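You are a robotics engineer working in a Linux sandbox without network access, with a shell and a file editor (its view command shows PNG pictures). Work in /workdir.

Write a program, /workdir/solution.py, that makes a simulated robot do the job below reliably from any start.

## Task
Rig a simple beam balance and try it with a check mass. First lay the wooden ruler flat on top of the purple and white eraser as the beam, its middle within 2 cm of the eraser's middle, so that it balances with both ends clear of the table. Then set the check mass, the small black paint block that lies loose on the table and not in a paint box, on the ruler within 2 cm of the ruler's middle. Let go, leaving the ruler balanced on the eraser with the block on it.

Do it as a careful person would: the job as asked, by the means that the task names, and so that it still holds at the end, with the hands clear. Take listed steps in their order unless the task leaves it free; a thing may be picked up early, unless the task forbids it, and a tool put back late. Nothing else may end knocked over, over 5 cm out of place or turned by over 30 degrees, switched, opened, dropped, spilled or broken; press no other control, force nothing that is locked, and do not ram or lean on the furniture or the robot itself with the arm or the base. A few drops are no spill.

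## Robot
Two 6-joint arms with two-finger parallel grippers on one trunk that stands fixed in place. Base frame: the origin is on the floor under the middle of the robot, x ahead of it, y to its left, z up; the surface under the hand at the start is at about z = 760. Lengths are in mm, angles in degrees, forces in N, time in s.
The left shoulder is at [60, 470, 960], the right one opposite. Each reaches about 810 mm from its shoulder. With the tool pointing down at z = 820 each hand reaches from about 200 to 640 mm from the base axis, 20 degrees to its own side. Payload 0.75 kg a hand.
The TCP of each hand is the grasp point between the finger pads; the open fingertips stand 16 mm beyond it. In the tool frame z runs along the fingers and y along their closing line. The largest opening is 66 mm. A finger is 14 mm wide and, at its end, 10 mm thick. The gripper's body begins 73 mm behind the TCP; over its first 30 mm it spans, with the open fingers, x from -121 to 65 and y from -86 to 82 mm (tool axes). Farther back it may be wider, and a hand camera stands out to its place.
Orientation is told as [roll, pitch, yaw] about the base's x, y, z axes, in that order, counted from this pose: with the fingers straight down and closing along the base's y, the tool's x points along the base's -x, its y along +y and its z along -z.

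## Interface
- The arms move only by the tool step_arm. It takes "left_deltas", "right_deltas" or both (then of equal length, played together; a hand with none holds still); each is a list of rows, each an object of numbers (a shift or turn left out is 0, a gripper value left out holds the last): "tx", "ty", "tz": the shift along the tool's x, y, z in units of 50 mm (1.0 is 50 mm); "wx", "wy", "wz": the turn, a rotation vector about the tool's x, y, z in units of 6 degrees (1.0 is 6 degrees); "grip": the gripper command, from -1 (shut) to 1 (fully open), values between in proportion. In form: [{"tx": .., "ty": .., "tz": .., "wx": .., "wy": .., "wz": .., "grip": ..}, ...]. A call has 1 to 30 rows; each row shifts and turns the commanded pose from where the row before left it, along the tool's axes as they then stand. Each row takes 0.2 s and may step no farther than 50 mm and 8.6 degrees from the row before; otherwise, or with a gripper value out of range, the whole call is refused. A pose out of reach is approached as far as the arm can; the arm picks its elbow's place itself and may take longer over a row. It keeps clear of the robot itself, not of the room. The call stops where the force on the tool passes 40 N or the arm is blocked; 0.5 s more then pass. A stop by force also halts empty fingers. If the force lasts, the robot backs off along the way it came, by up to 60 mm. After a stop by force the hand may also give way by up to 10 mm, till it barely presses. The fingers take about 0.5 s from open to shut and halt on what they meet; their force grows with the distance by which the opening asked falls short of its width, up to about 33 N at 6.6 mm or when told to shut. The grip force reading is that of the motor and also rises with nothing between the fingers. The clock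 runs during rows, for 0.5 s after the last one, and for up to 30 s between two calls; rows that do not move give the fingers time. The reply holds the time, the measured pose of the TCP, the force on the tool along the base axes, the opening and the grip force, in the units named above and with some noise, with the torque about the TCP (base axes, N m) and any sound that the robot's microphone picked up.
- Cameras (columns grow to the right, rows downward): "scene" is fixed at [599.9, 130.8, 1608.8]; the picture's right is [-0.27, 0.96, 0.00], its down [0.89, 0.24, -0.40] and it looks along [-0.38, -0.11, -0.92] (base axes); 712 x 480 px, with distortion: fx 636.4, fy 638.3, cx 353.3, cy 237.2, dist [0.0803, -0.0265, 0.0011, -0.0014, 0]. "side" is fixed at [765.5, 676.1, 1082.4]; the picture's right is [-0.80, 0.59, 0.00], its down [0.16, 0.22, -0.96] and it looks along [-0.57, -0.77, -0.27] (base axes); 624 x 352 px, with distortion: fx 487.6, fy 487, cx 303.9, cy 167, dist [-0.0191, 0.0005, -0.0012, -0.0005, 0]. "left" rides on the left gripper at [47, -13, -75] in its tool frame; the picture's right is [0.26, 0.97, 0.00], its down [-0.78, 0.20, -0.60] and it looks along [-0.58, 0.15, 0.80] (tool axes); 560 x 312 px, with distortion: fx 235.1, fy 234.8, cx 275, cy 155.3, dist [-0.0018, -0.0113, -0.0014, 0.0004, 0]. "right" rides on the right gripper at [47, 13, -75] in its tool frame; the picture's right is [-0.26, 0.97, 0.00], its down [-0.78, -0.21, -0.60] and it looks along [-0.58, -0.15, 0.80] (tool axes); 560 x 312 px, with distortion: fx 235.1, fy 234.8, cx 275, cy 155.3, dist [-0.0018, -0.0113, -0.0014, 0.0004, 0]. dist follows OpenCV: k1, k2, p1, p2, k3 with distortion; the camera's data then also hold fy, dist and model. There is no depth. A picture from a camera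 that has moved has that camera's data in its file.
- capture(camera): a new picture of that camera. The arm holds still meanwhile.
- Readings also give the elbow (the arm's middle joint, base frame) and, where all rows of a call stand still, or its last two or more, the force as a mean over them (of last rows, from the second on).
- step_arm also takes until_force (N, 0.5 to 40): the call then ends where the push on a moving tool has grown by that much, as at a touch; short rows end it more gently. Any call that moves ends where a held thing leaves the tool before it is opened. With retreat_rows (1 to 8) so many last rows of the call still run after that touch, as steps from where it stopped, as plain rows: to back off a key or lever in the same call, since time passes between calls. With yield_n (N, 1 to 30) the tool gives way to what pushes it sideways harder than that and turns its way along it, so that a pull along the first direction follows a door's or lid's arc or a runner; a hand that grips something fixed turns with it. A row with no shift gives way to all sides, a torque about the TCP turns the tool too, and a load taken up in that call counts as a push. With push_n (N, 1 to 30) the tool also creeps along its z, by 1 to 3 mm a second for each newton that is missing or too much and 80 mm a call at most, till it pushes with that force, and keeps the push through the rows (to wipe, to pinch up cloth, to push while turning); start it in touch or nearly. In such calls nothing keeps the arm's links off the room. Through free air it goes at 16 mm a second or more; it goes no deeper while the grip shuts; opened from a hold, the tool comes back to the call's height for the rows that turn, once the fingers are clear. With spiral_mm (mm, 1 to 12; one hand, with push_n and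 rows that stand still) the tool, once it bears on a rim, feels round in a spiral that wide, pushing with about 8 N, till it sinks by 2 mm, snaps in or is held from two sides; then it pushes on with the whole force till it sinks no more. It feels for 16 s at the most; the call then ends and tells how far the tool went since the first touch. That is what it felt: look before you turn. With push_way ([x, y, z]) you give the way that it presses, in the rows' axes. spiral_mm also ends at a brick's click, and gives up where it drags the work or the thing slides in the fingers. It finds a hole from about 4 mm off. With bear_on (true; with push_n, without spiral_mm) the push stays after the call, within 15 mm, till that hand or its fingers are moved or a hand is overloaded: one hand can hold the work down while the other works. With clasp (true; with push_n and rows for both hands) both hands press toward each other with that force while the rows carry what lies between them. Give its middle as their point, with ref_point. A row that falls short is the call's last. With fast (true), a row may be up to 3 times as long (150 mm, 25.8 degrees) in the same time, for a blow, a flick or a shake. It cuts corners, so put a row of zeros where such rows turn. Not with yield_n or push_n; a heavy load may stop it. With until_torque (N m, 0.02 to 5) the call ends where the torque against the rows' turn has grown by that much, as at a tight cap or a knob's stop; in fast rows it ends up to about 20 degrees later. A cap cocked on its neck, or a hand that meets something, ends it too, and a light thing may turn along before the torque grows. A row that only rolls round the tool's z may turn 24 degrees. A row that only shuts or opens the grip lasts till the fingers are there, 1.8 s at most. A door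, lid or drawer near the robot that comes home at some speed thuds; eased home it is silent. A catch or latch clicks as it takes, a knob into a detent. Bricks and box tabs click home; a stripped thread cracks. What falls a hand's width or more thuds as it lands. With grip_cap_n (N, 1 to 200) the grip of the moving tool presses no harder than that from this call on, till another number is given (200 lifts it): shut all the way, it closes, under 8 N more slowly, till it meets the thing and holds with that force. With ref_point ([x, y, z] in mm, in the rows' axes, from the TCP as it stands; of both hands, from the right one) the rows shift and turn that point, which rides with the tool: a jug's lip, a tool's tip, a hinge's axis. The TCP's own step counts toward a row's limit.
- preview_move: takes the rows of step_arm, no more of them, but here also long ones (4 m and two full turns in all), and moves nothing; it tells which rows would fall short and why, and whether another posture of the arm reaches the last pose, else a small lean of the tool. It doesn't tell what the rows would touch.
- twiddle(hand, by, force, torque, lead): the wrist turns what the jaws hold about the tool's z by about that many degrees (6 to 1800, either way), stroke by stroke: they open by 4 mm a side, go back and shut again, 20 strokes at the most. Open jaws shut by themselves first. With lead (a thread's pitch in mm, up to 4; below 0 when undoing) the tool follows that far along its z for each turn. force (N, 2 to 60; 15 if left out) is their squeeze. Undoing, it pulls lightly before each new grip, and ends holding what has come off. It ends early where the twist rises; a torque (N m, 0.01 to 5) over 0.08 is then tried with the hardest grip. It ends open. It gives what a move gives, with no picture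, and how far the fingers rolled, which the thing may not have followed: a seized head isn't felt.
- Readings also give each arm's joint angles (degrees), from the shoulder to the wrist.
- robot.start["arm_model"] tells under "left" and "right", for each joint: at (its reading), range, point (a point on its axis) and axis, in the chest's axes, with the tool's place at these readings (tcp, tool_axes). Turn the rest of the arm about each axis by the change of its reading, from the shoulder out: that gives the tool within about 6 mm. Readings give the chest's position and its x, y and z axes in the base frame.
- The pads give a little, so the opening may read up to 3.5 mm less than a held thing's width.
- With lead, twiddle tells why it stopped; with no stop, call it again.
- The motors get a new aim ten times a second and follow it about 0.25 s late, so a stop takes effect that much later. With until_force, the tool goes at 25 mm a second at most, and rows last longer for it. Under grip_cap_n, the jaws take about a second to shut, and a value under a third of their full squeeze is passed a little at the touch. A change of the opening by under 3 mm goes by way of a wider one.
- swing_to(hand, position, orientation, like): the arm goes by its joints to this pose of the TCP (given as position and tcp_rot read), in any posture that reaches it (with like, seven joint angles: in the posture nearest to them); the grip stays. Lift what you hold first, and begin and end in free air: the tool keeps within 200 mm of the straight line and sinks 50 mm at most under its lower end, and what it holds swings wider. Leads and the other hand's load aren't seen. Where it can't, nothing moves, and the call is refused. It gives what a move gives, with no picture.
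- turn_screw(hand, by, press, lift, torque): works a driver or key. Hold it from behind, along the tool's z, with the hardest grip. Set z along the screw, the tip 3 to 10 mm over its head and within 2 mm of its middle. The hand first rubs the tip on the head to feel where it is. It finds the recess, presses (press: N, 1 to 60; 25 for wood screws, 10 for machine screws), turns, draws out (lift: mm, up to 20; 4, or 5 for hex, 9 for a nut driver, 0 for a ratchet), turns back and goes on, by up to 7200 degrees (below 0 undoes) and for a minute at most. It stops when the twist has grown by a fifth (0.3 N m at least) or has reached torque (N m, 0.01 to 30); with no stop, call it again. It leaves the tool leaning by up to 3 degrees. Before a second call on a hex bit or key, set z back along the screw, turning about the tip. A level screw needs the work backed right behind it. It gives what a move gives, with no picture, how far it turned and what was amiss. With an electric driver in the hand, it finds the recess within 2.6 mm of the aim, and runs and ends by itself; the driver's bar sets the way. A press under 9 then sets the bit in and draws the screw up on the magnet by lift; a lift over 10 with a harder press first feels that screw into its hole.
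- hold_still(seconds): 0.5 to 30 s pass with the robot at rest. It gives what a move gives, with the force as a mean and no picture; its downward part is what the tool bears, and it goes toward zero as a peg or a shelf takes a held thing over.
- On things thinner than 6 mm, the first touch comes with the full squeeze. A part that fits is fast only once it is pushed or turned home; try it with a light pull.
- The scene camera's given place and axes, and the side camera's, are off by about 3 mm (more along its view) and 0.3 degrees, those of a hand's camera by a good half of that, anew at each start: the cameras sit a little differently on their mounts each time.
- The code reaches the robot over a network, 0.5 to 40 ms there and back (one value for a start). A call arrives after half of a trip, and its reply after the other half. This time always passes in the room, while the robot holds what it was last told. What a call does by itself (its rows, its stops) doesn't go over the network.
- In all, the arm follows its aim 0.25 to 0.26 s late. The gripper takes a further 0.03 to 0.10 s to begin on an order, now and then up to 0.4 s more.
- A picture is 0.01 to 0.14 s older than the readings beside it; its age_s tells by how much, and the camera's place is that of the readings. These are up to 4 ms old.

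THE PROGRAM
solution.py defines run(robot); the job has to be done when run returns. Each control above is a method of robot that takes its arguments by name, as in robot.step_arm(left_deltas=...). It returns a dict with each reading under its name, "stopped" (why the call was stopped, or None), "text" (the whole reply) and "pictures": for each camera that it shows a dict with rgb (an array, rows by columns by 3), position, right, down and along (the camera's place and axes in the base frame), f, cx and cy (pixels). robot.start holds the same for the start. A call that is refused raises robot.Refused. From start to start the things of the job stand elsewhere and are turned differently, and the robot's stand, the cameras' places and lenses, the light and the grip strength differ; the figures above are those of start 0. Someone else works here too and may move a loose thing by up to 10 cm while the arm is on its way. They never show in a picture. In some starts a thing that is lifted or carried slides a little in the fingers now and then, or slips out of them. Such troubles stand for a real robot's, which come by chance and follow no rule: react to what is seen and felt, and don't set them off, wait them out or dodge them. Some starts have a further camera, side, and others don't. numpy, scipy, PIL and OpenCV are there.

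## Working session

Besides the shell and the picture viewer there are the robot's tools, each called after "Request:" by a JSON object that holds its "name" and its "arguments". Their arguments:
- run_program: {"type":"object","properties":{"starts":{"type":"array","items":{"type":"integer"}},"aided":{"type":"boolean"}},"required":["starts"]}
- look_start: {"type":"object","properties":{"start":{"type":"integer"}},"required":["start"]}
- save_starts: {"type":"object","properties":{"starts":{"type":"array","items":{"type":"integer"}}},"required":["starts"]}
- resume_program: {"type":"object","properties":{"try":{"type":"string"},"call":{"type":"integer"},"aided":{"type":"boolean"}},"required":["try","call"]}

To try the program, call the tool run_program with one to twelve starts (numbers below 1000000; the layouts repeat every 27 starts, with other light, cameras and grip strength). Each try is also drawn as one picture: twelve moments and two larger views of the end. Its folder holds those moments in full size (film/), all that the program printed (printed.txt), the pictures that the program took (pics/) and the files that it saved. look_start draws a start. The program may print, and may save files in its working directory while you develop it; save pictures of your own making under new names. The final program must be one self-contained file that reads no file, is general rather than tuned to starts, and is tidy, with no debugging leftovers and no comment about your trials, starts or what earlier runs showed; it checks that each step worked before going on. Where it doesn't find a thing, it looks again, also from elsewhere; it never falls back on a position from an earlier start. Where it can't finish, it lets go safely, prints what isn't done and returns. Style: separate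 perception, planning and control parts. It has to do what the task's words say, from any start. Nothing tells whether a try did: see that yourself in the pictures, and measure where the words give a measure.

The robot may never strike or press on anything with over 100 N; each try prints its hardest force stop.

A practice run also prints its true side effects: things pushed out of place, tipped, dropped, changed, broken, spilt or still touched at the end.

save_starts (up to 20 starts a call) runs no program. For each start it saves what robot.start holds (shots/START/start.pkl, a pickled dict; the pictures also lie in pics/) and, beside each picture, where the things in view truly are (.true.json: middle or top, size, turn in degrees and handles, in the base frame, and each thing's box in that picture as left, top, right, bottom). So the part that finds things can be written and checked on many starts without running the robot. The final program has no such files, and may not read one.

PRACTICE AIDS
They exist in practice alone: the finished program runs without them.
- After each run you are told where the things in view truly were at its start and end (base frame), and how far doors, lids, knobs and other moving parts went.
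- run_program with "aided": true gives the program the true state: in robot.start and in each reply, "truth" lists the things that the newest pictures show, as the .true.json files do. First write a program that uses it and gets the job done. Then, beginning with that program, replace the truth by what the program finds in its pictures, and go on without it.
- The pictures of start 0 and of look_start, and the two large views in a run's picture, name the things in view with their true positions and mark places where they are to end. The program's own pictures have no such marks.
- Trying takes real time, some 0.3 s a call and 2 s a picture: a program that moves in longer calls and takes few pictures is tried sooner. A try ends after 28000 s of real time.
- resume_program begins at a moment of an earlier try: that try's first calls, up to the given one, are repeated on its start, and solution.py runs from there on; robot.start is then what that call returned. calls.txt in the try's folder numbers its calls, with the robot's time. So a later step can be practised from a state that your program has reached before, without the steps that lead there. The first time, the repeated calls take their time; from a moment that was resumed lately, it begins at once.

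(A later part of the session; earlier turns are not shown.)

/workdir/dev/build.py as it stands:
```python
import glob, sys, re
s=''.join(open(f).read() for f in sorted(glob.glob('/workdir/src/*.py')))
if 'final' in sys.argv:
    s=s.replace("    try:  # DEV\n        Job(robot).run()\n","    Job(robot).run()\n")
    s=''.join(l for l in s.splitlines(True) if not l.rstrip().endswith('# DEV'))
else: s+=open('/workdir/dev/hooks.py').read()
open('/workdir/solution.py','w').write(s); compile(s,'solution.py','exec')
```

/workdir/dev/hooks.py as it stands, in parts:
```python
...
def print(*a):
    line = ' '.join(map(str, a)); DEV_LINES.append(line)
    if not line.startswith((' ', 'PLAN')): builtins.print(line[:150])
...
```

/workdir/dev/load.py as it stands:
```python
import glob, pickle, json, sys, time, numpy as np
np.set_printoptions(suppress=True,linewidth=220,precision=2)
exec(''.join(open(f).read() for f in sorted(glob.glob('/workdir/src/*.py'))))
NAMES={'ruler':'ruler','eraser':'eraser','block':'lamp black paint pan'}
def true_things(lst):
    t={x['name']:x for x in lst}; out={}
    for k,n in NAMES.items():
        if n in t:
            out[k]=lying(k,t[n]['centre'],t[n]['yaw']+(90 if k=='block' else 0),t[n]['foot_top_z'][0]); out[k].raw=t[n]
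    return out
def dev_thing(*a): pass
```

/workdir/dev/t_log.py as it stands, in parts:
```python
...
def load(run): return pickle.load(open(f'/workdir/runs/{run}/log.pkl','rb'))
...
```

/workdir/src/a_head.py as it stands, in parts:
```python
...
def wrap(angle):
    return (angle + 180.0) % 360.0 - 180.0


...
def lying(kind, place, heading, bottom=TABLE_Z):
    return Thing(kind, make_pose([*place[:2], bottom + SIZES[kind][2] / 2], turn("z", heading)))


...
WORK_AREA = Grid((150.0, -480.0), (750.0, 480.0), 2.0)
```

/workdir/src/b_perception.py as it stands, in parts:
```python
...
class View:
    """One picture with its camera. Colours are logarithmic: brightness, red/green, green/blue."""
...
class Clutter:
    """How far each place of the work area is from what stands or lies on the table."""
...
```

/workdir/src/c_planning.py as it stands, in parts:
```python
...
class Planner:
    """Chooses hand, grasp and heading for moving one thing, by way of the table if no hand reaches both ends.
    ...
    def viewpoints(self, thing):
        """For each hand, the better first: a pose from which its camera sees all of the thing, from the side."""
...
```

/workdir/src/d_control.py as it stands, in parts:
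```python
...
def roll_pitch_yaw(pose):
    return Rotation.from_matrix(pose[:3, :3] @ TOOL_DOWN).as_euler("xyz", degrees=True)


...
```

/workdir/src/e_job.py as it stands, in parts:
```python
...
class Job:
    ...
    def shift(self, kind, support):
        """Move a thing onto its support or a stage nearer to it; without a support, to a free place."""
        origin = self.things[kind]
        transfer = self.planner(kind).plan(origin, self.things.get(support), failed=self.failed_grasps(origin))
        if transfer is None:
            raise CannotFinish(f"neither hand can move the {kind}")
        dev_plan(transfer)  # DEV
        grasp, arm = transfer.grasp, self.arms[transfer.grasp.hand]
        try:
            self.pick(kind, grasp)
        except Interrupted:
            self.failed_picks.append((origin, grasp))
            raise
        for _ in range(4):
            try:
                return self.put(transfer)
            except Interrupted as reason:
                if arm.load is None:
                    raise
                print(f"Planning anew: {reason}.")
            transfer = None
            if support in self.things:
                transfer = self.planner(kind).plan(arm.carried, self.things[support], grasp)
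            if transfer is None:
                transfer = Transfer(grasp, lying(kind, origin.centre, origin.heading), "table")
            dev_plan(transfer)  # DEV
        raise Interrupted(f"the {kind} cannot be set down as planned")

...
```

```bash
cd /workdir && python3 - <<'EOF'
def sub(path, old, new):
    s=open(path).read(); assert s.count(old)==1,(path,old,s.count(old)); open(path,'w').write(s.replace(old,new))
E='src/e_job.py'
sub(E,'''            self.failed_picks.append((origin, grasp))
            raise
''','''            self.failed_picks.append((origin, grasp))
            raise
        self.failed_picks.clear()
''')
EOF
cat > /tmp/x.py <<'EOF'
exec(open('/workdir/dev/load.py').read())
for i in (0,1,2,6,10,13,20,16):
    s=pickle.load(open(f'shots/{i}/start.pkl','rb')); v=View(s['pictures']['scene'])
    T=true_things(json.load(open(f'shots/{i}/pics/000_scene.true.json'))['things'])
    c0=Clutter(v,T)
    for k in('tall','low'): c0.maps[k][WORK_AREA.xy[...,0]<560]=100
    for dh in (0,60):
        r=lying('ruler',T['eraser'].centre,T['eraser'].heading+dh,772)
        print(i,r.centre,round(r.heading),[(h,p[:3,3].round().tolist(),round(wrap(2*(roll_pitch_yaw(p)[2]-r.heading))/2)) for h,p in Planner(c0,'ruler').viewpoints(r)])
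EOF
python3 /tmp/x.py; python3 dev/build.py
```

```text
0 [475.   76.  773.5] -59 [('left', [419.0, 43.0, 885.0], -90), ('right', [419.0, 43.0, 885.0], -90)]
0 [475.   76.  773.5] 1 [('left', [474.0, 141.0, 885.0], 90), ('right', [459.0, 13.0, 885.0], 75)]
1 [431.   17.  773.5] -17 [('right', [412.0, -45.0, 885.0], -90), ('left', [433.0, 82.0, 885.0], -75)]
1 [431.   17.  773.5] 43 [('left', [387.0, 65.0, 885.0], 90), ('right', [446.0, -46.0, 885.0], 60)]
2 [478.   99.  773.5] 176 [('left', [466.0, 163.0, 885.0], -75), ('right', [442.0, 45.0, 885.0], 60)]
2 [478.   99.  773.5] -124 [('left', [424.0, 135.0, 885.0], -90), ('right', [442.0, 45.0, 885.0], 0)]
6 [358.  -22.  773.5] 121 [('right', [302.0, -55.0, 885.0], -90), ('left', [296.0, -40.0, 885.0], 75)]
6 [358.  -22.  773.5] -179 [('left', [357.0, 43.0, 885.0], 90), ('right', [359.0, -87.0, 885.0], -90)]
10 [288.  111.  773.5] -179 [('left', [287.0, 176.0, 885.0], 90), ('right', [289.0, 46.0, 885.0], -90)]
10 [288.  111.  773.5] -119 [('left', [241.0, 156.0, 885.0], 75), ('right', [321.0, 55.0, 885.0], 60)]
13 [312.  -34.  773.5] 114 [('right', [253.0, -60.0, 885.0], -90), ('left', [248.0, -44.0, 885.0], 75)]
13 [312.  -34.  773.5] 174 [('right', [305.0, -99.0, 885.0], 90), ('left', [302.0, 30.0, 885.0], -75)]
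20 [487.  211.  773.5] 36 [('left', [449.0, 264.0, 885.0], 90)]
20 [487.  211.  773.5] 96 [('left', [422.0, 204.0, 885.0], 90)]
16 [380.  -88.  773.5] -169 [('left', [368.0, -24.0, 885.0], -90), ('right', [375.0, -153.0, 885.0], 75)]
16 [380.  -88.  773.5] -109 [('right', [319.0, -67.0, 885.0], -90), ('left', [319.0, -67.0, 885.0], -90)]
```

Request:
{"name": "run_program", "arguments": {"starts": [6,3,7,9,16,39], "aided": true}}

```text
start 6: the program ran to its end; ended at 250 s after 160 calls; force stops 0; side effects: none; picture: runs/009_start6/film.png
truly, at the start (base frame, mm): ruler middle [262.0, -2.0, 761.0], turned 81.0 degrees; eraser middle [358.0, -22.0, 766.0], turned 121.0 degrees; lamp black paint pan middle [334.0, -153.0, 765.0], turned -32.0 degrees; dryer heat switch middle [602.0, -145.0, 801.0], slid to 16.0 (shut 0.0, open 16.0); dryer speed switch middle [622.0, -149.0, 805.0], slid to -0.0 (shut 0.0, open 16.0); cool shot button middle [655.0, -139.0, 791.0], slid to -0.0 (shut 0.0, open 4.0); wide wash brush middle [550.0, 330.0, 765.0], turned 78.0 degrees; hair dryer middle [656.0, -105.0, 806.0], turned -114.0 degrees; dryer filter lid middle [675.0, -236.0, 807.0], turned to -0.0 degrees (shut 0.0, open 110.0); brain painting middle [765.0, 33.0, 761.0]; flat brush middle [740.0, -119.0, 764.0], turned 3.0 degrees; white painting panel middle [675.0, 335.0, 765.0], turned -86.0 degrees
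truly, at the end (base frame, mm): ruler middle [359.0, -21.0, 773.0], turned 118.0 degrees; eraser middle [358.0, -22.0, 766.0], turned 121.0 degrees; lamp black paint pan middle [358.0, -22.0, 779.0], turned 24.0 degrees; dryer cord middle [592.0, -521.0, 766.0]; wide wash brush middle [550.0, 330.0, 765.0], turned 78.0 degrees
truly, parts that move: dryer heat switch slides from 0 (shut) to 16 (open) mm: 16 at the start, 16 to 16 on the way, 16 at the end; dryer speed switch slides from 0 (shut) to 16 (open) mm: -0 at the start, -0 to -0 on the way, -0 at the end; cool shot button slides from 0 (shut) to 4 (open) mm: -0 at the start, -0 to -0 on the way, -0 at the end; dryer filter lid turns from 0 (shut) to 110 (open) degrees: -0 at the start, -0 to -0 on the way, -0 at the end
Looking again: the ruler is not where it was seen.
Done: the ruler is balanced 2 mm off the eraser's middle, with the block 1 mm off its own.

start 3: the program ran to its end; ended at 252 s after 160 calls; force stops 0; side effects: none; picture: runs/009_start3/film.png
truly, at the start (base frame, mm): ruler middle [309.0, 41.0, 761.0], turned 73.0 degrees; eraser middle [438.0, 16.0, 766.0], turned 1.0 degrees; lamp black paint pan middle [490.0, -72.0, 765.0], turned 20.0 degrees; dryer heat switch middle [652.0, -145.0, 801.0], slid to 16.0 (shut 0.0, open 16.0); dryer speed switch middle [672.0, -149.0, 805.0], slid to -0.0 (shut 0.0, open 16.0); cool shot button middle [705.0, -139.0, 791.0], slid to -0.0 (shut 0.0, open 4.0); wide wash brush middle [600.0, 330.0, 765.0], turned 78.0 degrees; dryer filter lid middle [725.0, -236.0, 807.0], turned to -0.0 degrees (shut 0.0, open 110.0)
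truly, at the end (base frame, mm): ruler middle [439.0, 15.0, 773.0], turned 171.0 degrees; eraser middle [438.0, 16.0, 766.0], turned 1.0 degrees; lamp black paint pan middle [437.0, 16.0, 779.0], turned 60.0 degrees; pencil middle [600.0, 530.0, 764.0], turned -78.0 degrees; dryer cord middle [642.0, -521.0, 766.0]; wide wash brush middle [600.0, 330.0, 765.0], turned 78.0 degrees; pen middle [650.0, 520.0, 765.0], turned -85.0 degrees
truly, parts that move: dryer heat switch slides from 0 (shut) to 16 (open) mm: 16 at the start, 16 to 16 on the way, 16 at the end; dryer speed switch slides from 0 (shut) to 16 (open) mm: -0 at the start, -0 to -0 on the way, -0 at the end; cool shot button slides from 0 (shut) to 4 (open) mm: -0 at the start, -0 to -0 on the way, -0 at the end; dryer filter lid turns from 0 (shut) to 110 (open) degrees: -0 at the start, -0 to -0 on the way, -0 at the end
Looking again: the ruler is not where it was seen.
Done: the ruler is balanced 0 mm off the eraser's middle, with the block 2 mm off its own.

start 7: the program ran to its end; ended at 328 s after 220 calls; force stops 0; side effects: none; picture: runs/009_start7/film.png
truly, at the start (base frame, mm): ruler middle [396.0, 188.0, 761.0], turned -95.0 degrees; eraser middle [479.0, 88.0, 766.0], turned -139.0 degrees; lamp black paint pan middle [341.0, -158.0, 765.0], turned -169.0 degrees; wide wash brush middle [650.0, 380.0, 765.0], turned 78.0 degrees; dryer heat switch middle [703.0, -95.0, 801.0], slid to 16.0 (shut 0.0, open 16.0); dryer speed switch middle [722.0, -99.0, 805.0], slid to -0.0 (shut 0.0, open 16.0)
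truly, at the end (base frame, mm): ruler middle [481.0, 89.0, 773.0], turned -106.0 degrees; eraser middle [479.0, 88.0, 766.0], turned -139.0 degrees; lamp black paint pan middle [483.0, 88.0, 779.0], turned 169.0 degrees; pencil middle [650.0, 580.0, 764.0], turned -78.0 degrees; wide wash brush middle [650.0, 380.0, 765.0], turned 78.0 degrees
truly, parts that move: dryer heat switch slides from 0 (shut) to 16 (open) mm: 16 at the start, 16 to 16 on the way, 16 at the end; dryer speed switch slides from 0 (shut) to 16 (open) mm: -0 at the start, -0 to -0 on the way, -0 at the end; cool shot button slides from 0 (shut) to 4 (open) mm: -0 at the start, -0 to -0 on the way, -0 at the end; dryer filter lid turns from 0 (shut) to 110 (open) degrees: -0 at the start, -0 to -0 on the way, -0 at the end
Looking again: the ruler is not where it was seen.
Done: the ruler is balanced 0 mm off the eraser's middle, with the block 4 mm off its own.

start 9: the program ran to its end; ended at 275 s after 185 calls; force stops 0; side effects: none; picture: runs/009_start9/film.png
truly, at the start (base frame, mm): ruler middle [327.0, 118.0, 761.0], turned -78.0 degrees; eraser middle [385.0, -113.0, 766.0], turned 121.0 degrees; lamp black paint pan middle [336.0, -180.0, 765.0], turned -82.0 degrees; dryer heat switch middle [652.0, -245.0, 801.0], slid to 16.0 (shut 0.0, open 16.0); dryer speed switch middle [672.0, -249.0, 805.0], slid to -0.0 (shut 0.0, open 16.0); cool shot button middle [705.0, -239.0, 791.0], slid to -0.0 (shut 0.0, open 4.0); dryer filter lid middle [725.0, -336.0, 807.0], turned to -0.0 degrees (shut 0.0, open 110.0); hair dryer middle [706.0, -205.0, 806.0], turned -114.0 degrees; wide wash brush middle [600.0, 230.0, 765.0], turned 78.0 degrees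; flat brush middle [790.0, -219.0, 764.0], turned 3.0 degrees; stiff bristle brush middle [780.0, -460.0, 765.0], turned -15.0 degrees; dryer cord middle [642.0, -621.0, 766.0]
truly, at the end (base frame, mm): ruler middle [385.0, -115.0, 773.0], turned 146.0 degrees; eraser middle [385.0, -113.0, 766.0], turned 121.0 degrees; lamp black paint pan middle [384.0, -116.0, 779.0], turned -118.0 degrees; pencil middle [600.0, 430.0, 764.0], turned -78.0 degrees; dryer cord middle [642.0, -621.0, 766.0]; pen middle [650.0, 420.0, 765.0], turned -85.0 degrees
truly, parts that move: dryer heat switch slides from 0 (shut) to 16 (open) mm: 16 at the start, 16 to 16 on the way, 16 at the end; dryer speed switch slides from 0 (shut) to 16 (open) mm: -0 at the start, -0 to -0 on the way, -0 at the end; cool shot button slides from 0 (shut) to 4 (open) mm: -0 at the start, -0 to -0 on the way, -0 at the end; dryer filter lid turns from 0 (shut) to 110 (open) degrees: -0 at the start, -0 to -0 on the way, -0 at the end
Done: the ruler is balanced 2 mm off the eraser's middle, with the block 2 mm off its own.

start 16: the program ran to its end; ended at 214 s after 135 calls; force stops 0; side effects: none; picture: runs/009_start16/film.png
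truly, at the start (base frame, mm): ruler middle [261.0, -24.0, 761.0], turned 98.0 degrees; eraser middle [380.0, -88.0, 766.0], turned -169.0 degrees; lamp black paint pan middle [348.0, -138.0, 765.0], turned 5.0 degrees; dryer heat switch middle [602.0, -195.0, 801.0], slid to 16.0 (shut 0.0, open 16.0); dryer speed switch middle [622.0, -199.0, 805.0], slid to -0.0 (shut 0.0, open 16.0); dryer filter lid middle [675.0, -286.0, 807.0], turned to -0.0 degrees (shut 0.0, open 110.0); wide wash brush middle [550.0, 280.0, 765.0], turned 78.0 degrees; cool shot button middle [655.0, -189.0, 791.0], slid to -0.0 (shut 0.0, open 4.0); hair dryer middle [656.0, -155.0, 806.0], turned -114.0 degrees; dryer cord middle [592.0, -571.0, 766.0]; stiff bristle brush middle [730.0, -410.0, 765.0], turned -15.0 degrees; white painting panel middle [675.0, 285.0, 765.0], turned -86.0 degrees
truly, at the end (base frame, mm): ruler middle [381.0, -88.0, 773.0], turned 166.0 degrees; eraser middle [380.0, -88.0, 766.0], turned -169.0 degrees; lamp black paint pan middle [382.0, -88.0, 779.0], turned 66.0 degrees; pencil middle [550.0, 480.0, 764.0], turned -78.0 degrees; dryer cord middle [592.0, -571.0, 766.0]; pen middle [600.0, 470.0, 765.0], turned -85.0 degrees; wide wash brush middle [550.0, 280.0, 765.0], turned 78.0 degrees; marker pen middle [665.0, 470.0, 769.0], turned -98.0 degrees
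truly, parts that move: dryer heat switch slides from 0 (shut) to 16 (open) mm: 16 at the start, 16 to 16 on the way, 16 at the end; dryer speed switch slides from 0 (shut) to 16 (open) mm: -0 at the start, -0 to -0 on the way, -0 at the end; dryer filter lid turns from 0 (shut) to 110 (open) degrees: -0 at the start, -0 to -0 on the way, -0 at the end; cool shot button slides from 0 (shut) to 4 (open) mm: -0 at the start, -0 to -0 on the way, -0 at the end
Done: the ruler is balanced 0 mm off the eraser's middle, with the block 2 mm off its own.

start 39: the program ran to its end; ended at 305 s after 214 calls; force stops 0; side effects: none; picture: runs/009_start39/film.png
truly, at the start (base frame, mm): ruler middle [338.0, 61.0, 761.0], turned 74.0 degrees; eraser middle [451.0, 146.0, 766.0], turned 105.0 degrees; lamp black paint pan middle [471.0, -197.0, 765.0], turned 82.0 degrees; wide wash brush middle [600.0, 230.0, 765.0], turned 78.0 degrees; dryer heat switch middle [653.0, -245.0, 801.0], slid to 16.0 (shut 0.0, open 16.0); dryer speed switch middle [672.0, -249.0, 805.0], slid to -0.0 (shut 0.0, open 16.0); cool shot button middle [705.0, -238.0, 791.0], slid to -0.0 (shut 0.0, open 4.0); pencil middle [600.0, 430.0, 764.0], turned -78.0 degrees; hair dryer middle [706.0, -204.0, 806.0], turned -114.0 degrees; white painting panel middle [725.0, 235.0, 765.0], turned -86.0 degrees; dryer filter lid middle [726.0, -336.0, 807.0], turned to -0.0 degrees (shut 0.0, open 110.0); pen middle [650.0, 420.0, 765.0], turned -85.0 degrees
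truly, at the end (base frame, mm): ruler middle [451.0, 146.0, 773.0], turned 79.0 degrees; eraser middle [451.0, 146.0, 766.0], turned 105.0 degrees; lamp black paint pan middle [453.0, 144.0, 779.0], turned 159.0 degrees; eraser middle [600.0, 600.0, 766.0], turned -60.0 degrees; pencil middle [600.0, 430.0, 764.0], turned -78.0 degrees; dryer cord middle [642.0, -621.0, 766.0]; pen middle [650.0, 420.0, 765.0], turned -85.0 degrees
truly, parts that move: dryer heat switch slides from 0 (shut) to 16 (open) mm: 16 at the start, 16 to 16 on the way, 16 at the end; dryer speed switch slides from 0 (shut) to 16 (open) mm: -0 at the start, -0 to -0 on the way, -0 at the end; cool shot button slides from 0 (shut) to 4 (open) mm: -0 at the start, -0 to -0 on the way, -0 at the end; dryer filter lid turns from 0 (shut) to 110 (open) degrees: -0 at the start, -0 to -0 on the way, -0 at the end
Done: the ruler is balanced 1 mm off the eraser's middle, with the block 2 mm off its own.
```

```bash
cd /workdir && ls && ls runs | tail -20 && wc -l src/*.py && cat dev/build.py
```

```text
dev
list.py
mont.py
pics
runs
shots
solution.py
src
src_v0
src_v1
start0
v
005_start5
006_start0
006_start1
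006_start10
006_start4
007_start13
007_start2
007_start26
008_start12
008_start13
008_start20
008_start21
008_start31
008_start6
009_start16
009_start3
009_start39
009_start6
009_start7
009_start9
  142 src/a_head.py
  433 src/b_perception.py
  188 src/c_planning.py
  179 src/d_control.py
  318 src/e_job.py
 1260 total
import glob, sys, re
s=''.join(open(f).read() for f in sorted(glob.glob('/workdir/src/*.py')))
if 'final' in sys.argv:
    s=s.replace("    try:  # DEV\n        Job(robot).run()\n","    Job(robot).run()\n")
    s=''.join(l for l in s.splitlines(True) if not l.rstrip().endswith('# DEV'))
else: s+=open('/workdir/dev/hooks.py').read()
open('/workdir/solution.py','w').write(s); compile(s,'solution.py','exec')
```

```bash
cd /workdir && cat src/a_head.py src/b_perception.py
```

```text
"""Rig a beam balance: lay the ruler on the eraser, then set the paint block on the ruler.

The scene camera's view of the table is the map in which everything is measured. The arms' readings
are some degrees off, so a hand is located in that map by matching its camera's picture to the paint
stains on the table; heights are settled by touch. The job is a loop of looking, moving one thing
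and looking again, so that a thing that was moved, has slid or has fallen is simply taken up anew.

Lengths are in mm and angles in degrees. A pose is a 4 x 4 matrix.
"""
from copy import copy
from dataclasses import dataclass, replace
from itertools import cycle, islice

import cv2
import numpy as np
from scipy.spatial.transform import Rotation

TABLE_Z = 760.0
SIZES = {"ruler": (312.0, 34.0, 3.0), "eraser": (62.0, 22.0, 12.0), "block": (32.0, 21.0, 10.0)}
BEAM_Z = TABLE_Z + SIZES["eraser"][2]
HANDS = ("left", "right")
SHOULDERS = {"left": np.array([60.0, 470.0, 960.0]), "right": np.array([60.0, -470.0, 960.0])}
TOOL_DOWN = np.diag([-1.0, 1.0, -1.0])
TCP_TO_TIPS = 16.0
FULL_OPENING = 66.0
FINGER_WIDTH = 14.0
BOX_CORNERS = np.array([[x, y, z] for x in (-1, 1) for y in (-1, 1) for z in (-1, 1)])
BOX_EDGES = [(corner, corner | bit) for bit in (1, 2, 4) for corner in range(8) if not corner & bit]


# ======================================================================================== geometry

def make_pose(position, axes=np.eye(3)):
    pose = np.eye(4)
    pose[:3, :3], pose[:3, 3] = axes, position
    return pose


def turn(order, angles):
    return Rotation.from_euler(order, angles, degrees=True).as_matrix()


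def shifted(pose, shift):
    return make_pose(pose[:3, 3] + shift, pose[:3, :3])


def transform(pose, points):
    return points @ pose[:3, :3].T + pose[:3, 3]


def rotation_between(start, end):
    """The rotation vector (base axes, degrees) that turns one pose's axes into another's."""
    return Rotation.from_matrix(end[:3, :3] @ start[:3, :3].T).as_rotvec(degrees=True)


def nudged(pose, step):
    """The pose shifted by step[:3] and turned about its origin by the rotation vector step[3:]."""
    axes = Rotation.from_rotvec(step[3:], degrees=True).as_matrix() @ pose[:3, :3]
    return make_pose(pose[:3, 3] + step[:3], axes)


def wrap(angle):
    return (angle + 180.0) % 360.0 - 180.0


def direction(heading):
    return np.stack([np.cos(np.radians(heading)), np.sin(np.radians(heading))], axis=-1)


@dataclass
class Thing:
    """A box whose x axis runs along its length and whose z axis points up."""
    kind: str
    pose: np.ndarray

    @property
    def size(self):
        return np.array(SIZES[self.kind])

    @property
    def centre(self):
        return self.pose[:3, 3]

    @property
    def heading(self):
        return np.degrees(np.arctan2(self.pose[1, 0], self.pose[0, 0]))

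    @property
    def tilt(self):
        return np.degrees(np.arccos(np.clip(self.pose[2, 2], -1.0, 1.0)))

    @property
    def bottom(self):
        return self.centre[2] - self.size[2] / 2

    @property
    def top(self):
        return self.centre[2] + self.size[2] / 2

    def top_at(self, place):
        return self.top - (place[:2] - self.centre[:2]) @ self.pose[:2, 2] / self.pose[2, 2]

    def corners(self, margin=0.0):
        return transform(self.pose, BOX_CORNERS * (self.size / 2 + [margin, margin, 0.0]))

    def distance_to(self, other):
        return np.linalg.norm(self.centre[:2] - other.centre[:2])

    def gap_to(self, xy):
        """How far places on the table are from the thing's footprint."""
        local = (xy - self.centre[:2]) @ self.pose[:2, :2]
        return np.linalg.norm(np.maximum(np.abs(local) - self.size[:2] / 2, 0.0), axis=-1)

    def is_near(self, smaller, gap):
        return self.gap_to(np.vstack([smaller.corners(), smaller.centre])[:, :2]).min() <= gap

    def lies_flat_at(self, level):
        return self.tilt < 1.5 and abs(self.bottom - level) < 3.5


def lying(kind, place, heading, bottom=TABLE_Z):
    return Thing(kind, make_pose([*place[:2], bottom + SIZES[kind][2] / 2], turn("z", heading)))


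class Grid:
    """A level raster of the base frame: rows run along x, columns along y."""

    def __init__(self, low, high, pitch):
        self.low, self.pitch = np.array(low, float), pitch
        axes = [np.arange(a, b, pitch) for a, b in zip(low, high)]
        self.xy = np.stack(np.meshgrid(*axes, indexing="ij"), axis=-1)

    def points(self, z=TABLE_Z):
        return np.dstack([self.xy, np.full(self.xy.shape[:2], z)])

    def cells(self, xy):
        cells = np.rint((xy - self.low) / self.pitch).astype(int)
        return tuple(np.clip(cells[..., k], 0, self.xy.shape[k] - 1) for k in (0, 1))


WORK_AREA = Grid((150.0, -480.0), (750.0, 480.0), 2.0)


# ====================================================================================== perception

OUT_OF_VIEW = -1e4


def blur(image, sigma):
    return cv2.GaussianBlur(image, (0, 0), sigma)


def square(side):
    return np.ones((side, side), np.uint8)


def sample(image, pixels):
    pixels = pixels.astype(np.float32)
    return cv2.remap(image, pixels[..., 0], pixels[..., 1], cv2.INTER_LINEAR)


class View:
    """One picture with its camera. Colours are logarithmic: brightness, red/green, green/blue."""

    def __init__(self, picture):
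        axes = np.column_stack([picture["right"], picture["down"], picture["along"]])
        self.pose = make_pose(picture["position"], Rotation.from_matrix(axes).as_matrix())
        self.focal = np.array([picture["f"], picture.get("fy", picture["f"])])
        self.principal = np.array([picture["cx"], picture["cy"]])
        self.distortion = picture.get("dist", np.zeros(5))
        self.rgb = np.asarray(picture["rgb"], np.float32)
        red, green, blue = np.moveaxis(np.log(self.rgb + 8.0), 2, 0)
        self.colour = np.dstack([(red + green + blue) / 3, red - green, green - blue])
        self.whole = np.ones(self.rgb.shape[:2], np.float32)
        self.clear = 1.0 - self._dark_parts()
        self.table = self.clear.copy()

    def _dark_parts(self):
        """The robot, its fingers and other big dark things."""
        value = blur(self.rgb.max(axis=2), 0.8)
        dark = (value < 0.42 * np.percentile(value, 80)).astype(np.uint8)
        dark = cv2.morphologyEx(dark, cv2.MORPH_OPEN, square(5))
        dark = cv2.morphologyEx(dark, cv2.MORPH_CLOSE, square(9))
        return cv2.dilate(dark, square(7)).astype(np.float32)

    def project(self, points):
        local = (points - self.pose[:3, 3]) @ self.pose[:3, :3]
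        x, y = np.moveaxis(local[..., :2] / np.maximum(local[..., 2:], 1e-3), -1, 0)
        k1, k2, p1, p2, k3 = self.distortion
        r2 = x * x + y * y
        gain = 1 + r2 * (k1 + r2 * (k2 + r2 * k3))
        bent = np.stack([x * gain + 2 * p1 * x * y + p2 * (r2 + 2 * x * x),
                         y * gain + 2 * p2 * x * y + p1 * (r2 + 2 * y * y)], axis=-1)
        return np.where(r2[..., None] < 2.5, bent * self.focal + self.principal, OUT_OF_VIEW)

    def silhouette(self, thing, margin=0.0):
        corners, mask = thing.corners(margin), np.zeros_like(self.whole)
        pixels = self.project(np.vstack([np.linspace(corners[a], corners[b], 80) for a, b in BOX_EDGES]))
        pixels = np.rint(pixels[pixels[:, 0] > OUT_OF_VIEW]).astype(np.int32)
        return cv2.fillConvexPoly(mask, cv2.convexHull(pixels), 1.0) if len(pixels) else mask

    def mark_off_table(self, things):
        for thing in things:
            self.table *= 1.0 - self.silhouette(thing, margin=6.0)

    def behind(self, thing):
        """The same view, less what a thing hides."""
        view = copy(self)
        view.clear = self.clear * (1.0 - self.silhouette(thing, margin=1.5))
        return view

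    def at_level(self, thing, bottom):
        """The thing moved along the line of sight until its underside is at this height."""
        ray = thing.centre - self.pose[:3, 3]
        return replace(thing, pose=shifted(thing.pose, ray * (bottom - thing.bottom) / ray[2]))

    def plan_view(self, z):
        """The work area seen from straight above, in colours relative to the table's, and where it shows."""
        pixels = self.project(WORK_AREA.points(z))
        colour, shown = sample(self.colour, pixels), sample(self.whole, pixels) > 0.99
        x, y = np.moveaxis(WORK_AREA.xy, 2, 0)
        wood = (sample(self.table, pixels) > 0.99) & (x > 310) & (x < 560) & (np.abs(y) < 320)
        if wood.sum() < 100:
            return np.zeros_like(colour), np.zeros_like(shown)
        return (colour - np.median(colour[wood], axis=0)) * shown[..., None], shown


# --- Locating a hand's camera by the stains on the table.

POSE_SPREAD = np.array([12.0, 12.0, 8.0, 3.5, 3.5, 3.5])


def ground_in_view(view, pitch, margin=0.0):
    height = view.pose[2, 3] - TABLE_Z
    middle = view.pose[:2, 3] + view.pose[:2, 2] * height * 1.3
    half = min(1.9 * height, 340.0) + margin
    return Grid(middle - half, middle + half, pitch)


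def stains(view, grid, detail):
    """The table's band-passed colour on a grid, and where it is usable."""
    points = grid.points()
    pixels = view.project(points)
    steep = np.linalg.norm(points - view.pose[:3, 3], axis=2) < 3.2 * (view.pose[2, 3] - TABLE_Z)
    usable = ((sample(view.table, pixels) > 0.99) & steep).astype(np.float32)
    colour = sample(view.colour, pixels) * np.float32([1, 2, 2]) * usable[..., None]
    fine, wide = (blur(colour, s / grid.pitch) / (blur(usable, s / grid.pitch)[..., None] + 1e-4)
                  for s in (detail, 4 * detail))
    return np.tanh((fine - wide) / 0.12) * usable[..., None], usable


def ground_motion(view, points):
    """How the table points under fixed pixels move as the camera is nudged by POSE_SPREAD."""
    rays = points - view.pose[:3, 3]
    shift = np.concatenate([np.tile(np.eye(2), (len(rays), 1, 1)), -(rays[:, :2] / rays[:, 2:])[..., None]], 2)
    swing = np.radians(np.stack([np.cross(axis, rays) for axis in np.eye(3)], axis=2))
    return np.concatenate([shift, shift @ swing], axis=2) * POSE_SPREAD


def align_by_patches(view, scene):
    """Rough alignment: match patches over a wide range and keep the pose that most of them agree on."""
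    half, reach = 11, 22
    grid = ground_in_view(view, 2.5, margin=60.0)
    (seen, seen_ok), (known, known_ok) = stains(view, grid, 2.5), stains(scene, grid, 2.5)
    points, shifts, weights = [], [], []
    for i in range(half + reach, seen.shape[0] - half - reach, 7):
        for j in range(half + reach, seen.shape[1] - half - reach, 7):
            patch = np.s_[i - half:i + half + 1, j - half:j + half + 1]
            around = np.s_[i - half - reach:i + half + reach + 1, j - half - reach:j + half + reach + 1]
            if seen_ok[patch].mean() < 0.65 or known_ok[patch].mean() < 0.3:
                continue
            _, score, _, (column, row) = cv2.minMaxLoc(
                cv2.matchTemplate(known[around], seen[patch], cv2.TM_CCORR_NORMED))
            if score > 0.4:
                points.append([*grid.xy[i, j], TABLE_Z])
                shifts.append([(row - reach) * grid.pitch, (column - reach) * grid.pitch])
                weights.append(score)
    if len(points) < 6:
        return
    motion, shifts, weights = ground_motion(view, np.array(points)), np.array(shifts), np.array(weights)
    draw = np.random.default_rng(0)
    best_support, best_step = 0.0, np.zeros(6)
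    for _ in range(200):
        agreeing = draw.choice(len(points), 3, replace=False)
        for _ in range(3):
            rows = motion[agreeing].reshape(-1, 6)
            step = np.linalg.solve(rows.T @ rows + 4 * np.eye(6), rows.T @ shifts[agreeing].ravel())
            agreeing = np.linalg.norm(motion @ step - shifts, axis=1) < 4.5
        support = weights[agreeing].sum() - 0.15 * step @ step
        if support > best_support:
            best_support, best_step = support, step
    view.pose = nudged(view.pose, best_step * POSE_SPREAD)


def align_by_pixels(view, scene, detail):
    """Fine alignment. Returns the share of the common ground that matches and the doubt in degrees."""
    grid = ground_in_view(view, 0.8 * detail)
    known, known_ok = stains(scene, grid, detail)
    match, doubt = 0.0, np.inf
    for _ in range(8):
        seen, seen_ok = stains(view, grid, detail)
        common = cv2.erode(seen_ok * known_ok, square(3))
        at = common > 0
        if at.sum() * grid.pitch ** 2 < 2500:
            return 0.0, np.inf
        area = blur(common, 10 / grid.pitch)[at]
        seen_power, known_power, product = (blur((a * b).sum(axis=2) * common, 10 / grid.pitch)[at] / area + 1e-4
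                                            for a, b in ((seen, seen), (known, known), (seen, known)))
        likeness = np.clip(product / np.sqrt(seen_power * known_power), 0.0, 1.0)
        weight = likeness ** 2 / (0.003 + 2 * known_power * (1 - likeness)) / 25
        gain = np.sqrt(known_power / seen_power)[:, None]
        seen_slope, known_slope = (np.stack(np.gradient(image, grid.pitch, axis=(0, 1)), axis=-1)[at]
                                   for image in (seen, known))
        rows = (known_slope + gain[..., None] * seen_slope) / 2 @ ground_motion(view, grid.points()[at])
        weighted = (rows * weight[:, None, None]).reshape(-1, 6).T
        covariance = np.linalg.inv(weighted @ rows.reshape(-1, 6) + np.eye(6))
        step = covariance @ weighted @ (gain * seen[at] - known[at]).ravel() * POSE_SPREAD
        view.pose = nudged(view.pose, step)
        match, doubt = np.mean(likeness > 0.6), (np.sqrt(np.diag(covariance)) * POSE_SPREAD)[3:].max()
        if np.abs(step[:3]).max() < 0.1 and np.abs(step[3:]).max() < 0.05:
            break
    return match, doubt


def locate_camera(view, scene, roughly_known):
    """Move the view's pose to where its picture fits the scene view. Leaves it and returns False if none does."""
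    guess = view.pose
    for patch_rounds in ((0, 2) if roughly_known else (2,)):
        for _ in range(patch_rounds):
            align_by_patches(view, scene)
        align_by_pixels(view, scene, 3.0)
        match, doubt = align_by_pixels(view, scene, 1.8)
        view.quality = (round(match, 2), round(doubt, 2), patch_rounds)  # DEV
        if match > 0.45 and doubt < 0.4 and np.linalg.norm(rotation_between(guess, view.pose)) < 12:
            return True
        view.pose = guess
    return False


# --- Finding the things. A finder turns colours into channels of evidence and scores a template on them.

IN_SIGHT = -1  # the channel that tells where the table is not hidden


class TurnedPlan:
    """Means over rectangles, for every place of a plan view at once, in axes turned by a heading."""
    SIDE = 600

    def __init__(self, image, heading):
        along, across = direction(heading), direction(heading + 90.0)
        axes = np.array([[along[1], across[1]], [along[0], across[0]]])
        middle = np.array(image.shape[1::-1]) / 2
        self.to_plan = np.column_stack([axes, middle - axes @ np.full(2, self.SIDE / 2)])
        self.image = cv2.warpAffine(image, self.to_plan, (self.SIDE, self.SIDE),
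                                    flags=cv2.INTER_LINEAR | cv2.WARP_INVERSE_MAP)
        self.means = {}

    def mean(self, channel, along, across, length, width):
        window = tuple(int(extent / WORK_AREA.pitch) // 2 * 2 + 1 for extent in (length, width))
        if (channel, window) not in self.means:
            self.means[channel, window] = cv2.blur(self.image[..., channel], window)
        offset = (-round(across / WORK_AREA.pitch), -round(along / WORK_AREA.pitch))
        return np.roll(self.means[channel, window], offset, axis=(0, 1))

    def place(self, pixel):
        return WORK_AREA.low + (self.to_plan @ [*pixel, 1.0])[::-1] * WORK_AREA.pitch


def ramp(value, zero, one):
    return np.clip((value - zero) / (one - zero), 0.0, 1.0)


def ruler_evidence(light, red, yellow):
    wood = ramp(np.abs(red), 0.16, 0.08) * ramp(np.abs(yellow - 0.08), 0.3, 0.2) * ramp(light, -0.7, -0.4)
    return [(0.6 * light + 1.4 * yellow) * wood, wood, wood * ramp(yellow, 0.03, 0.09)]


def ruler_score(plan):
    """A strip that is lighter and yellower than the wood on both sides of it and beyond its ends."""
    inside = plan.mean(0, 0, 0, 52, 26)
    sides = [ramp(inside - plan.mean(0, 0, side, 52, 6), 0.0, 0.25) * ramp(plan.mean(1, 0, side, 52, 6), 0.2, 0.7)
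             for side in (-24, 24)]
    piece = np.minimum(*sides) * ramp(plan.mean(2, 0, 0, 52, 26), 0.2, 0.7)
    pieces = [np.roll(piece, round(along / WORK_AREA.pitch), axis=1) for along in range(-130, 131, 52)]
    ends = [ramp(plan.mean(0, end * 150, 0, 10, 26) - plan.mean(0, end * 162, 0, 10, 26), 0.0, 0.3)
            * ramp(plan.mean(IN_SIGHT, end * 162, 0, 10, 26), 0.7, 1.0) for end in (-1, 1)]
    return (sum(pieces) + 0.75 * sum(ends)) / 7.5


def eraser_evidence(light, red, yellow):
    purple = ramp(yellow, -0.3, -0.65) * ramp(light, -1.0, -0.6) * ramp(red, -0.15, 0.0)
    white = ramp(light, 0.0, 0.3) * ramp(yellow, -0.03, -0.13) * (1 - purple)
    return [purple, white]


def eraser_score(plan):
    """A purple sleeve with a white end."""
    beside = np.maximum(plan.mean(0, -10, -20, 38, 6), plan.mean(0, -10, 20, 38, 6))
    sleeve = plan.mean(0, -10, 0, 38, 18) - beside
    return sleeve * (0.4 + 0.6 * plan.mean(1, 22, 0, 18, 18))


def block_evidence(light, red, yellow):
    wood = ramp(light, -0.8, -0.5) * ramp(red, -0.2, -0.1) * ramp(yellow, -0.2, -0.1)
    return [ramp(light, -0.6, -1.05), wood, ramp(light, -0.6, -1.05) * ramp(red + yellow, 0.3, 0.0)]


def block_score(plan):
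    """A black patch with bare wood round it, unlike the pans in the paint box."""
    ring = [(0, -20, 30, 6), (0, 20, 30, 6), (-26, 0, 6, 18), (26, 0, 6, 18)]
    wood = sum(plan.mean(1, *side) for side in ring) / 4
    dark = np.max([plan.mean(0, *side) for side in ring], axis=0)
    return plan.mean(2, 0, 0, 30, 18) * ramp(wood, 0.1, 0.7) * (1 - 0.6 * dark)


FINDERS = {"ruler": (ruler_evidence, ruler_score, np.arange(0, 180, 2.5), 0.3),
           "eraser": (eraser_evidence, eraser_score, np.arange(0, 360, 10), 0.4),
           "block": (block_evidence, block_score, np.arange(0, 180, 10), 0.66)}
LEAST_OUTLINE = {"ruler": 0.65, "eraser": 0.65, "block": 0.7}


def candidates(view, kind):
    """The best few matches for a thing anywhere in the work area, taken as lying on the table."""
    evidence, score, headings, least = FINDERS[kind]
    level = TABLE_Z + SIZES[kind][2] * 0.7
    colour, shown = view.plan_view(level)
    in_sight = sample(view.clear, view.project(WORK_AREA.points(level)))
    image = np.dstack([*evidence(*np.moveaxis(colour, 2, 0)), in_sight]).astype(np.float32) * shown[..., None]
    for _ in range(3):
        best, found = least, None
        for heading in headings:
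            plan = TurnedPlan(image, heading)
            _, value, _, pixel = cv2.minMaxLoc(score(plan))
            if value > best:
                best, found = value, lying(kind, plan.place(pixel), heading)
        if found is None:
            return
        view.score = best  # DEV
        yield found
        image[found.gap_to(WORK_AREA.xy) < 4.0] = 0.0


# --- Fitting a thing's outline.

SAME_LEVEL = (5.0, 5.0, 0.01, 0.01, 0.01, 8.0)
ANY_LEVEL = (6.0, 6.0, 8.0, 0.1, 3.0, 4.0)
ROCKING = (5.0, 5.0, 1.0, 0.1, 4.0, 4.0)
IN_HAND = (8.0, 4.0, 4.0, 0.5, 4.0, 2.0)


def outline_contrast(view, kind):
    """An image that is higher on the thing than round it, and the least step that counts as its edge."""
    if kind == "ruler":
        return 0.6 * view.colour[..., 0] + 1.4 * view.colour[..., 2], 0.1
    relative = view.rgb / np.median(view.rgb[view.clear > 0], axis=0)
    if kind == "eraser":
        return relative[..., 2] - relative[..., 0], 0.15
    return -relative.mean(axis=2), 0.2


def outline(view, thing):
    """Points on the thing's silhouette, the outward normals there in the picture, and each point's part of its side."""
    corners = thing.corners()
    rays = corners - view.pose[:3, 3]
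    points, normals, parts = [], [], []
    for a, b in BOX_EDGES:
        length = np.linalg.norm(corners[b] - corners[a])
        plane = np.cross(rays[a], rays[b])
        sides = rays @ plane / np.linalg.norm(plane)
        if length > 5.0 and min(sides.max(), -sides.min()) < 1e-6:
            count = int(min(length / 2.5, 40))
            outward = -sides.mean() * (plane @ view.pose[:3, :2])
            points.append(np.linspace(corners[a], corners[b], count + 2)[1:-1])
            normals.append(np.tile(outward / np.linalg.norm(outward), (count, 1)))
            parts.append(np.full(count, 1.0 / max(count, 12)))
    return np.vstack(points), np.vstack(normals), np.concatenate(parts)


def measure_edges(view, thing, contrast, reach):
    """For the outline points in sight: the points, normals and parts, and the pixels to the nearby edge (or nan)."""
    image, least = contrast
    points, normals, parts = outline(view, thing)
    pixels = view.project(points)
    scale = view.focal[0] / np.linalg.norm(points - view.pose[:3, 3], axis=1)
    spacing = np.maximum(reach * scale, 2.0)[:, None] / 10
    line = pixels[:, None] + (spacing * np.arange(-10, 11))[..., None] * normals[:, None]
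    inner, outer = line - 1.5 * normals[:, None], line + 1.5 * normals[:, None]
    clear = view.whole if thing.kind == "block" else view.clear
    open_to_view = np.minimum(sample(clear, inner), sample(clear, outer)) > 0.99
    step = (sample(image, inner) - sample(image, outer)) * open_to_view
    peak = 1 + step[:, 1:-1].argmax(axis=1)
    before, top, after = (step[np.arange(len(step)), peak + k] for k in (-1, 0, 1))
    offsets = (peak - 10 + np.clip((after - before) / (2 * (2 * top - before - after) + 1e-6), -1, 1)) * spacing[:, 0]
    found = (top > least) & (top >= np.maximum(before, after)) & (np.minimum(before, after) > 0)
    in_sight = open_to_view[:, 7:14].all(axis=1) | found
    return points[in_sight], normals[in_sight], parts[in_sight], np.where(found, offsets, np.nan)[in_sight]


def fit_thing(views, guess, spread, reach=6.0):
    """Fit a thing to its edges in some views. spread is how far it may be from the guess, in its own axes.

    Returns the thing and the share of its outline in sight that lies on an edge, each side counting alike.
    """
    spread = np.array(spread, float)
    contrasts = [outline_contrast(view, guess.kind) for view in views]

    def posed(state):
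        return replace(guess, pose=guess.pose @ nudged(np.eye(4), state * spread))

    state = np.zeros(6)
    for near in (reach, 6.0, 4.0, 2.5, 2.5):
        thing, measured = posed(state), []
        changes = [posed(state + 0.01 * unit).pose @ np.linalg.inv(thing.pose) for unit in np.eye(6)]
        for view, contrast in zip(views, contrasts):
            points, normals, parts, offsets = measure_edges(view, thing, contrast, near)
            motion = np.array([view.project(transform(change, points)) - view.project(points) for change in changes])
            measured.append(((motion * normals).sum(axis=2).T / 0.01, parts, offsets))
        rows, parts, offsets = map(np.concatenate, zip(*measured))
        found = np.isfinite(offsets)
        rows, offsets, step = rows[found], offsets[found], np.zeros(6)
        for tolerance in (8.0, 4.0, 2.0, 1.0, 1.0):
            weighted = rows.T / (1 + ((offsets - rows @ step) / tolerance) ** 2)
            step = np.linalg.solve(weighted @ rows + np.eye(6), weighted @ offsets - state)
        state = state + step
    return posed(state), (np.abs(offsets - rows @ step) < 2.0) @ parts[found] / max(parts.sum(), 0.7)


def best_fit(views, thing, levels, spread):
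    """The best of the fits that start at several levels on the first view's line of sight to the thing."""
    return max((fit_thing(views, views[0].at_level(thing, level), spread) for level in levels), key=lambda fit: fit[1])


def find_thing(view, kind):
    """The best match whose outline fits too, taken as lying on the table; None if there is none."""
    for guess in candidates(view, kind):
        thing, share = best_fit([view], guess, (TABLE_Z, BEAM_Z) if kind == "ruler" else (TABLE_Z,), SAME_LEVEL)
        dev_thing("find", thing, share, view.score)  # DEV
        if share > LEAST_OUTLINE[kind]:
            return view.at_level(thing, TABLE_Z)
    return None


def fit_level(found_in, side_view, thing):
    """Find by a second view how high a thing lies and how it slopes."""
    return best_fit([found_in, side_view], thing, TABLE_Z + np.array([0.0, 7.0, 13.5]), ANY_LEVEL)


class Clutter:
    """How far each place of the work area is from what stands or lies on the table."""

    def __init__(self, scene, things):
        self.things = things
        colour, shown = scene.plan_view(TABLE_Z + 5.0)
        light, red, yellow = np.moveaxis(colour, 2, 0)
        other = WORK_AREA.xy[..., 0] > 330
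        for thing in things.values():
            other &= thing.gap_to(WORK_AREA.xy) > 12
        dark = ((light < -0.85) & other).astype(np.uint8)
        coloured = ((np.abs(red) > 0.3) | (np.abs(yellow) > 0.3) | (light > 0.4)) & other
        self.maps = {"tall": self._distances(cv2.morphologyEx(dark, cv2.MORPH_OPEN, square(7))),
                     "low": self._distances(cv2.morphologyEx(dark, cv2.MORPH_OPEN, square(2))),
                     "doubtful": self._distances(cv2.morphologyEx(coloured.astype(np.uint8), cv2.MORPH_OPEN,
                                                                  square(3)) | ~shown)}

    @staticmethod
    def _distances(mask):
        cells = cv2.distanceTransform((mask == 0).astype(np.uint8), cv2.DIST_L2, 3)
        return np.minimum(cells, max(mask.shape)) * WORK_AREA.pitch

    def gap(self, name, xy):
        """Distance from points to one of the maps or to one of the job's things."""
        if name in self.maps:
            return self.maps[name][WORK_AREA.cells(xy)]
        return self.things[name].gap_to(xy) if name in self.things else np.full(xy.shape[:-1], np.inf)
```

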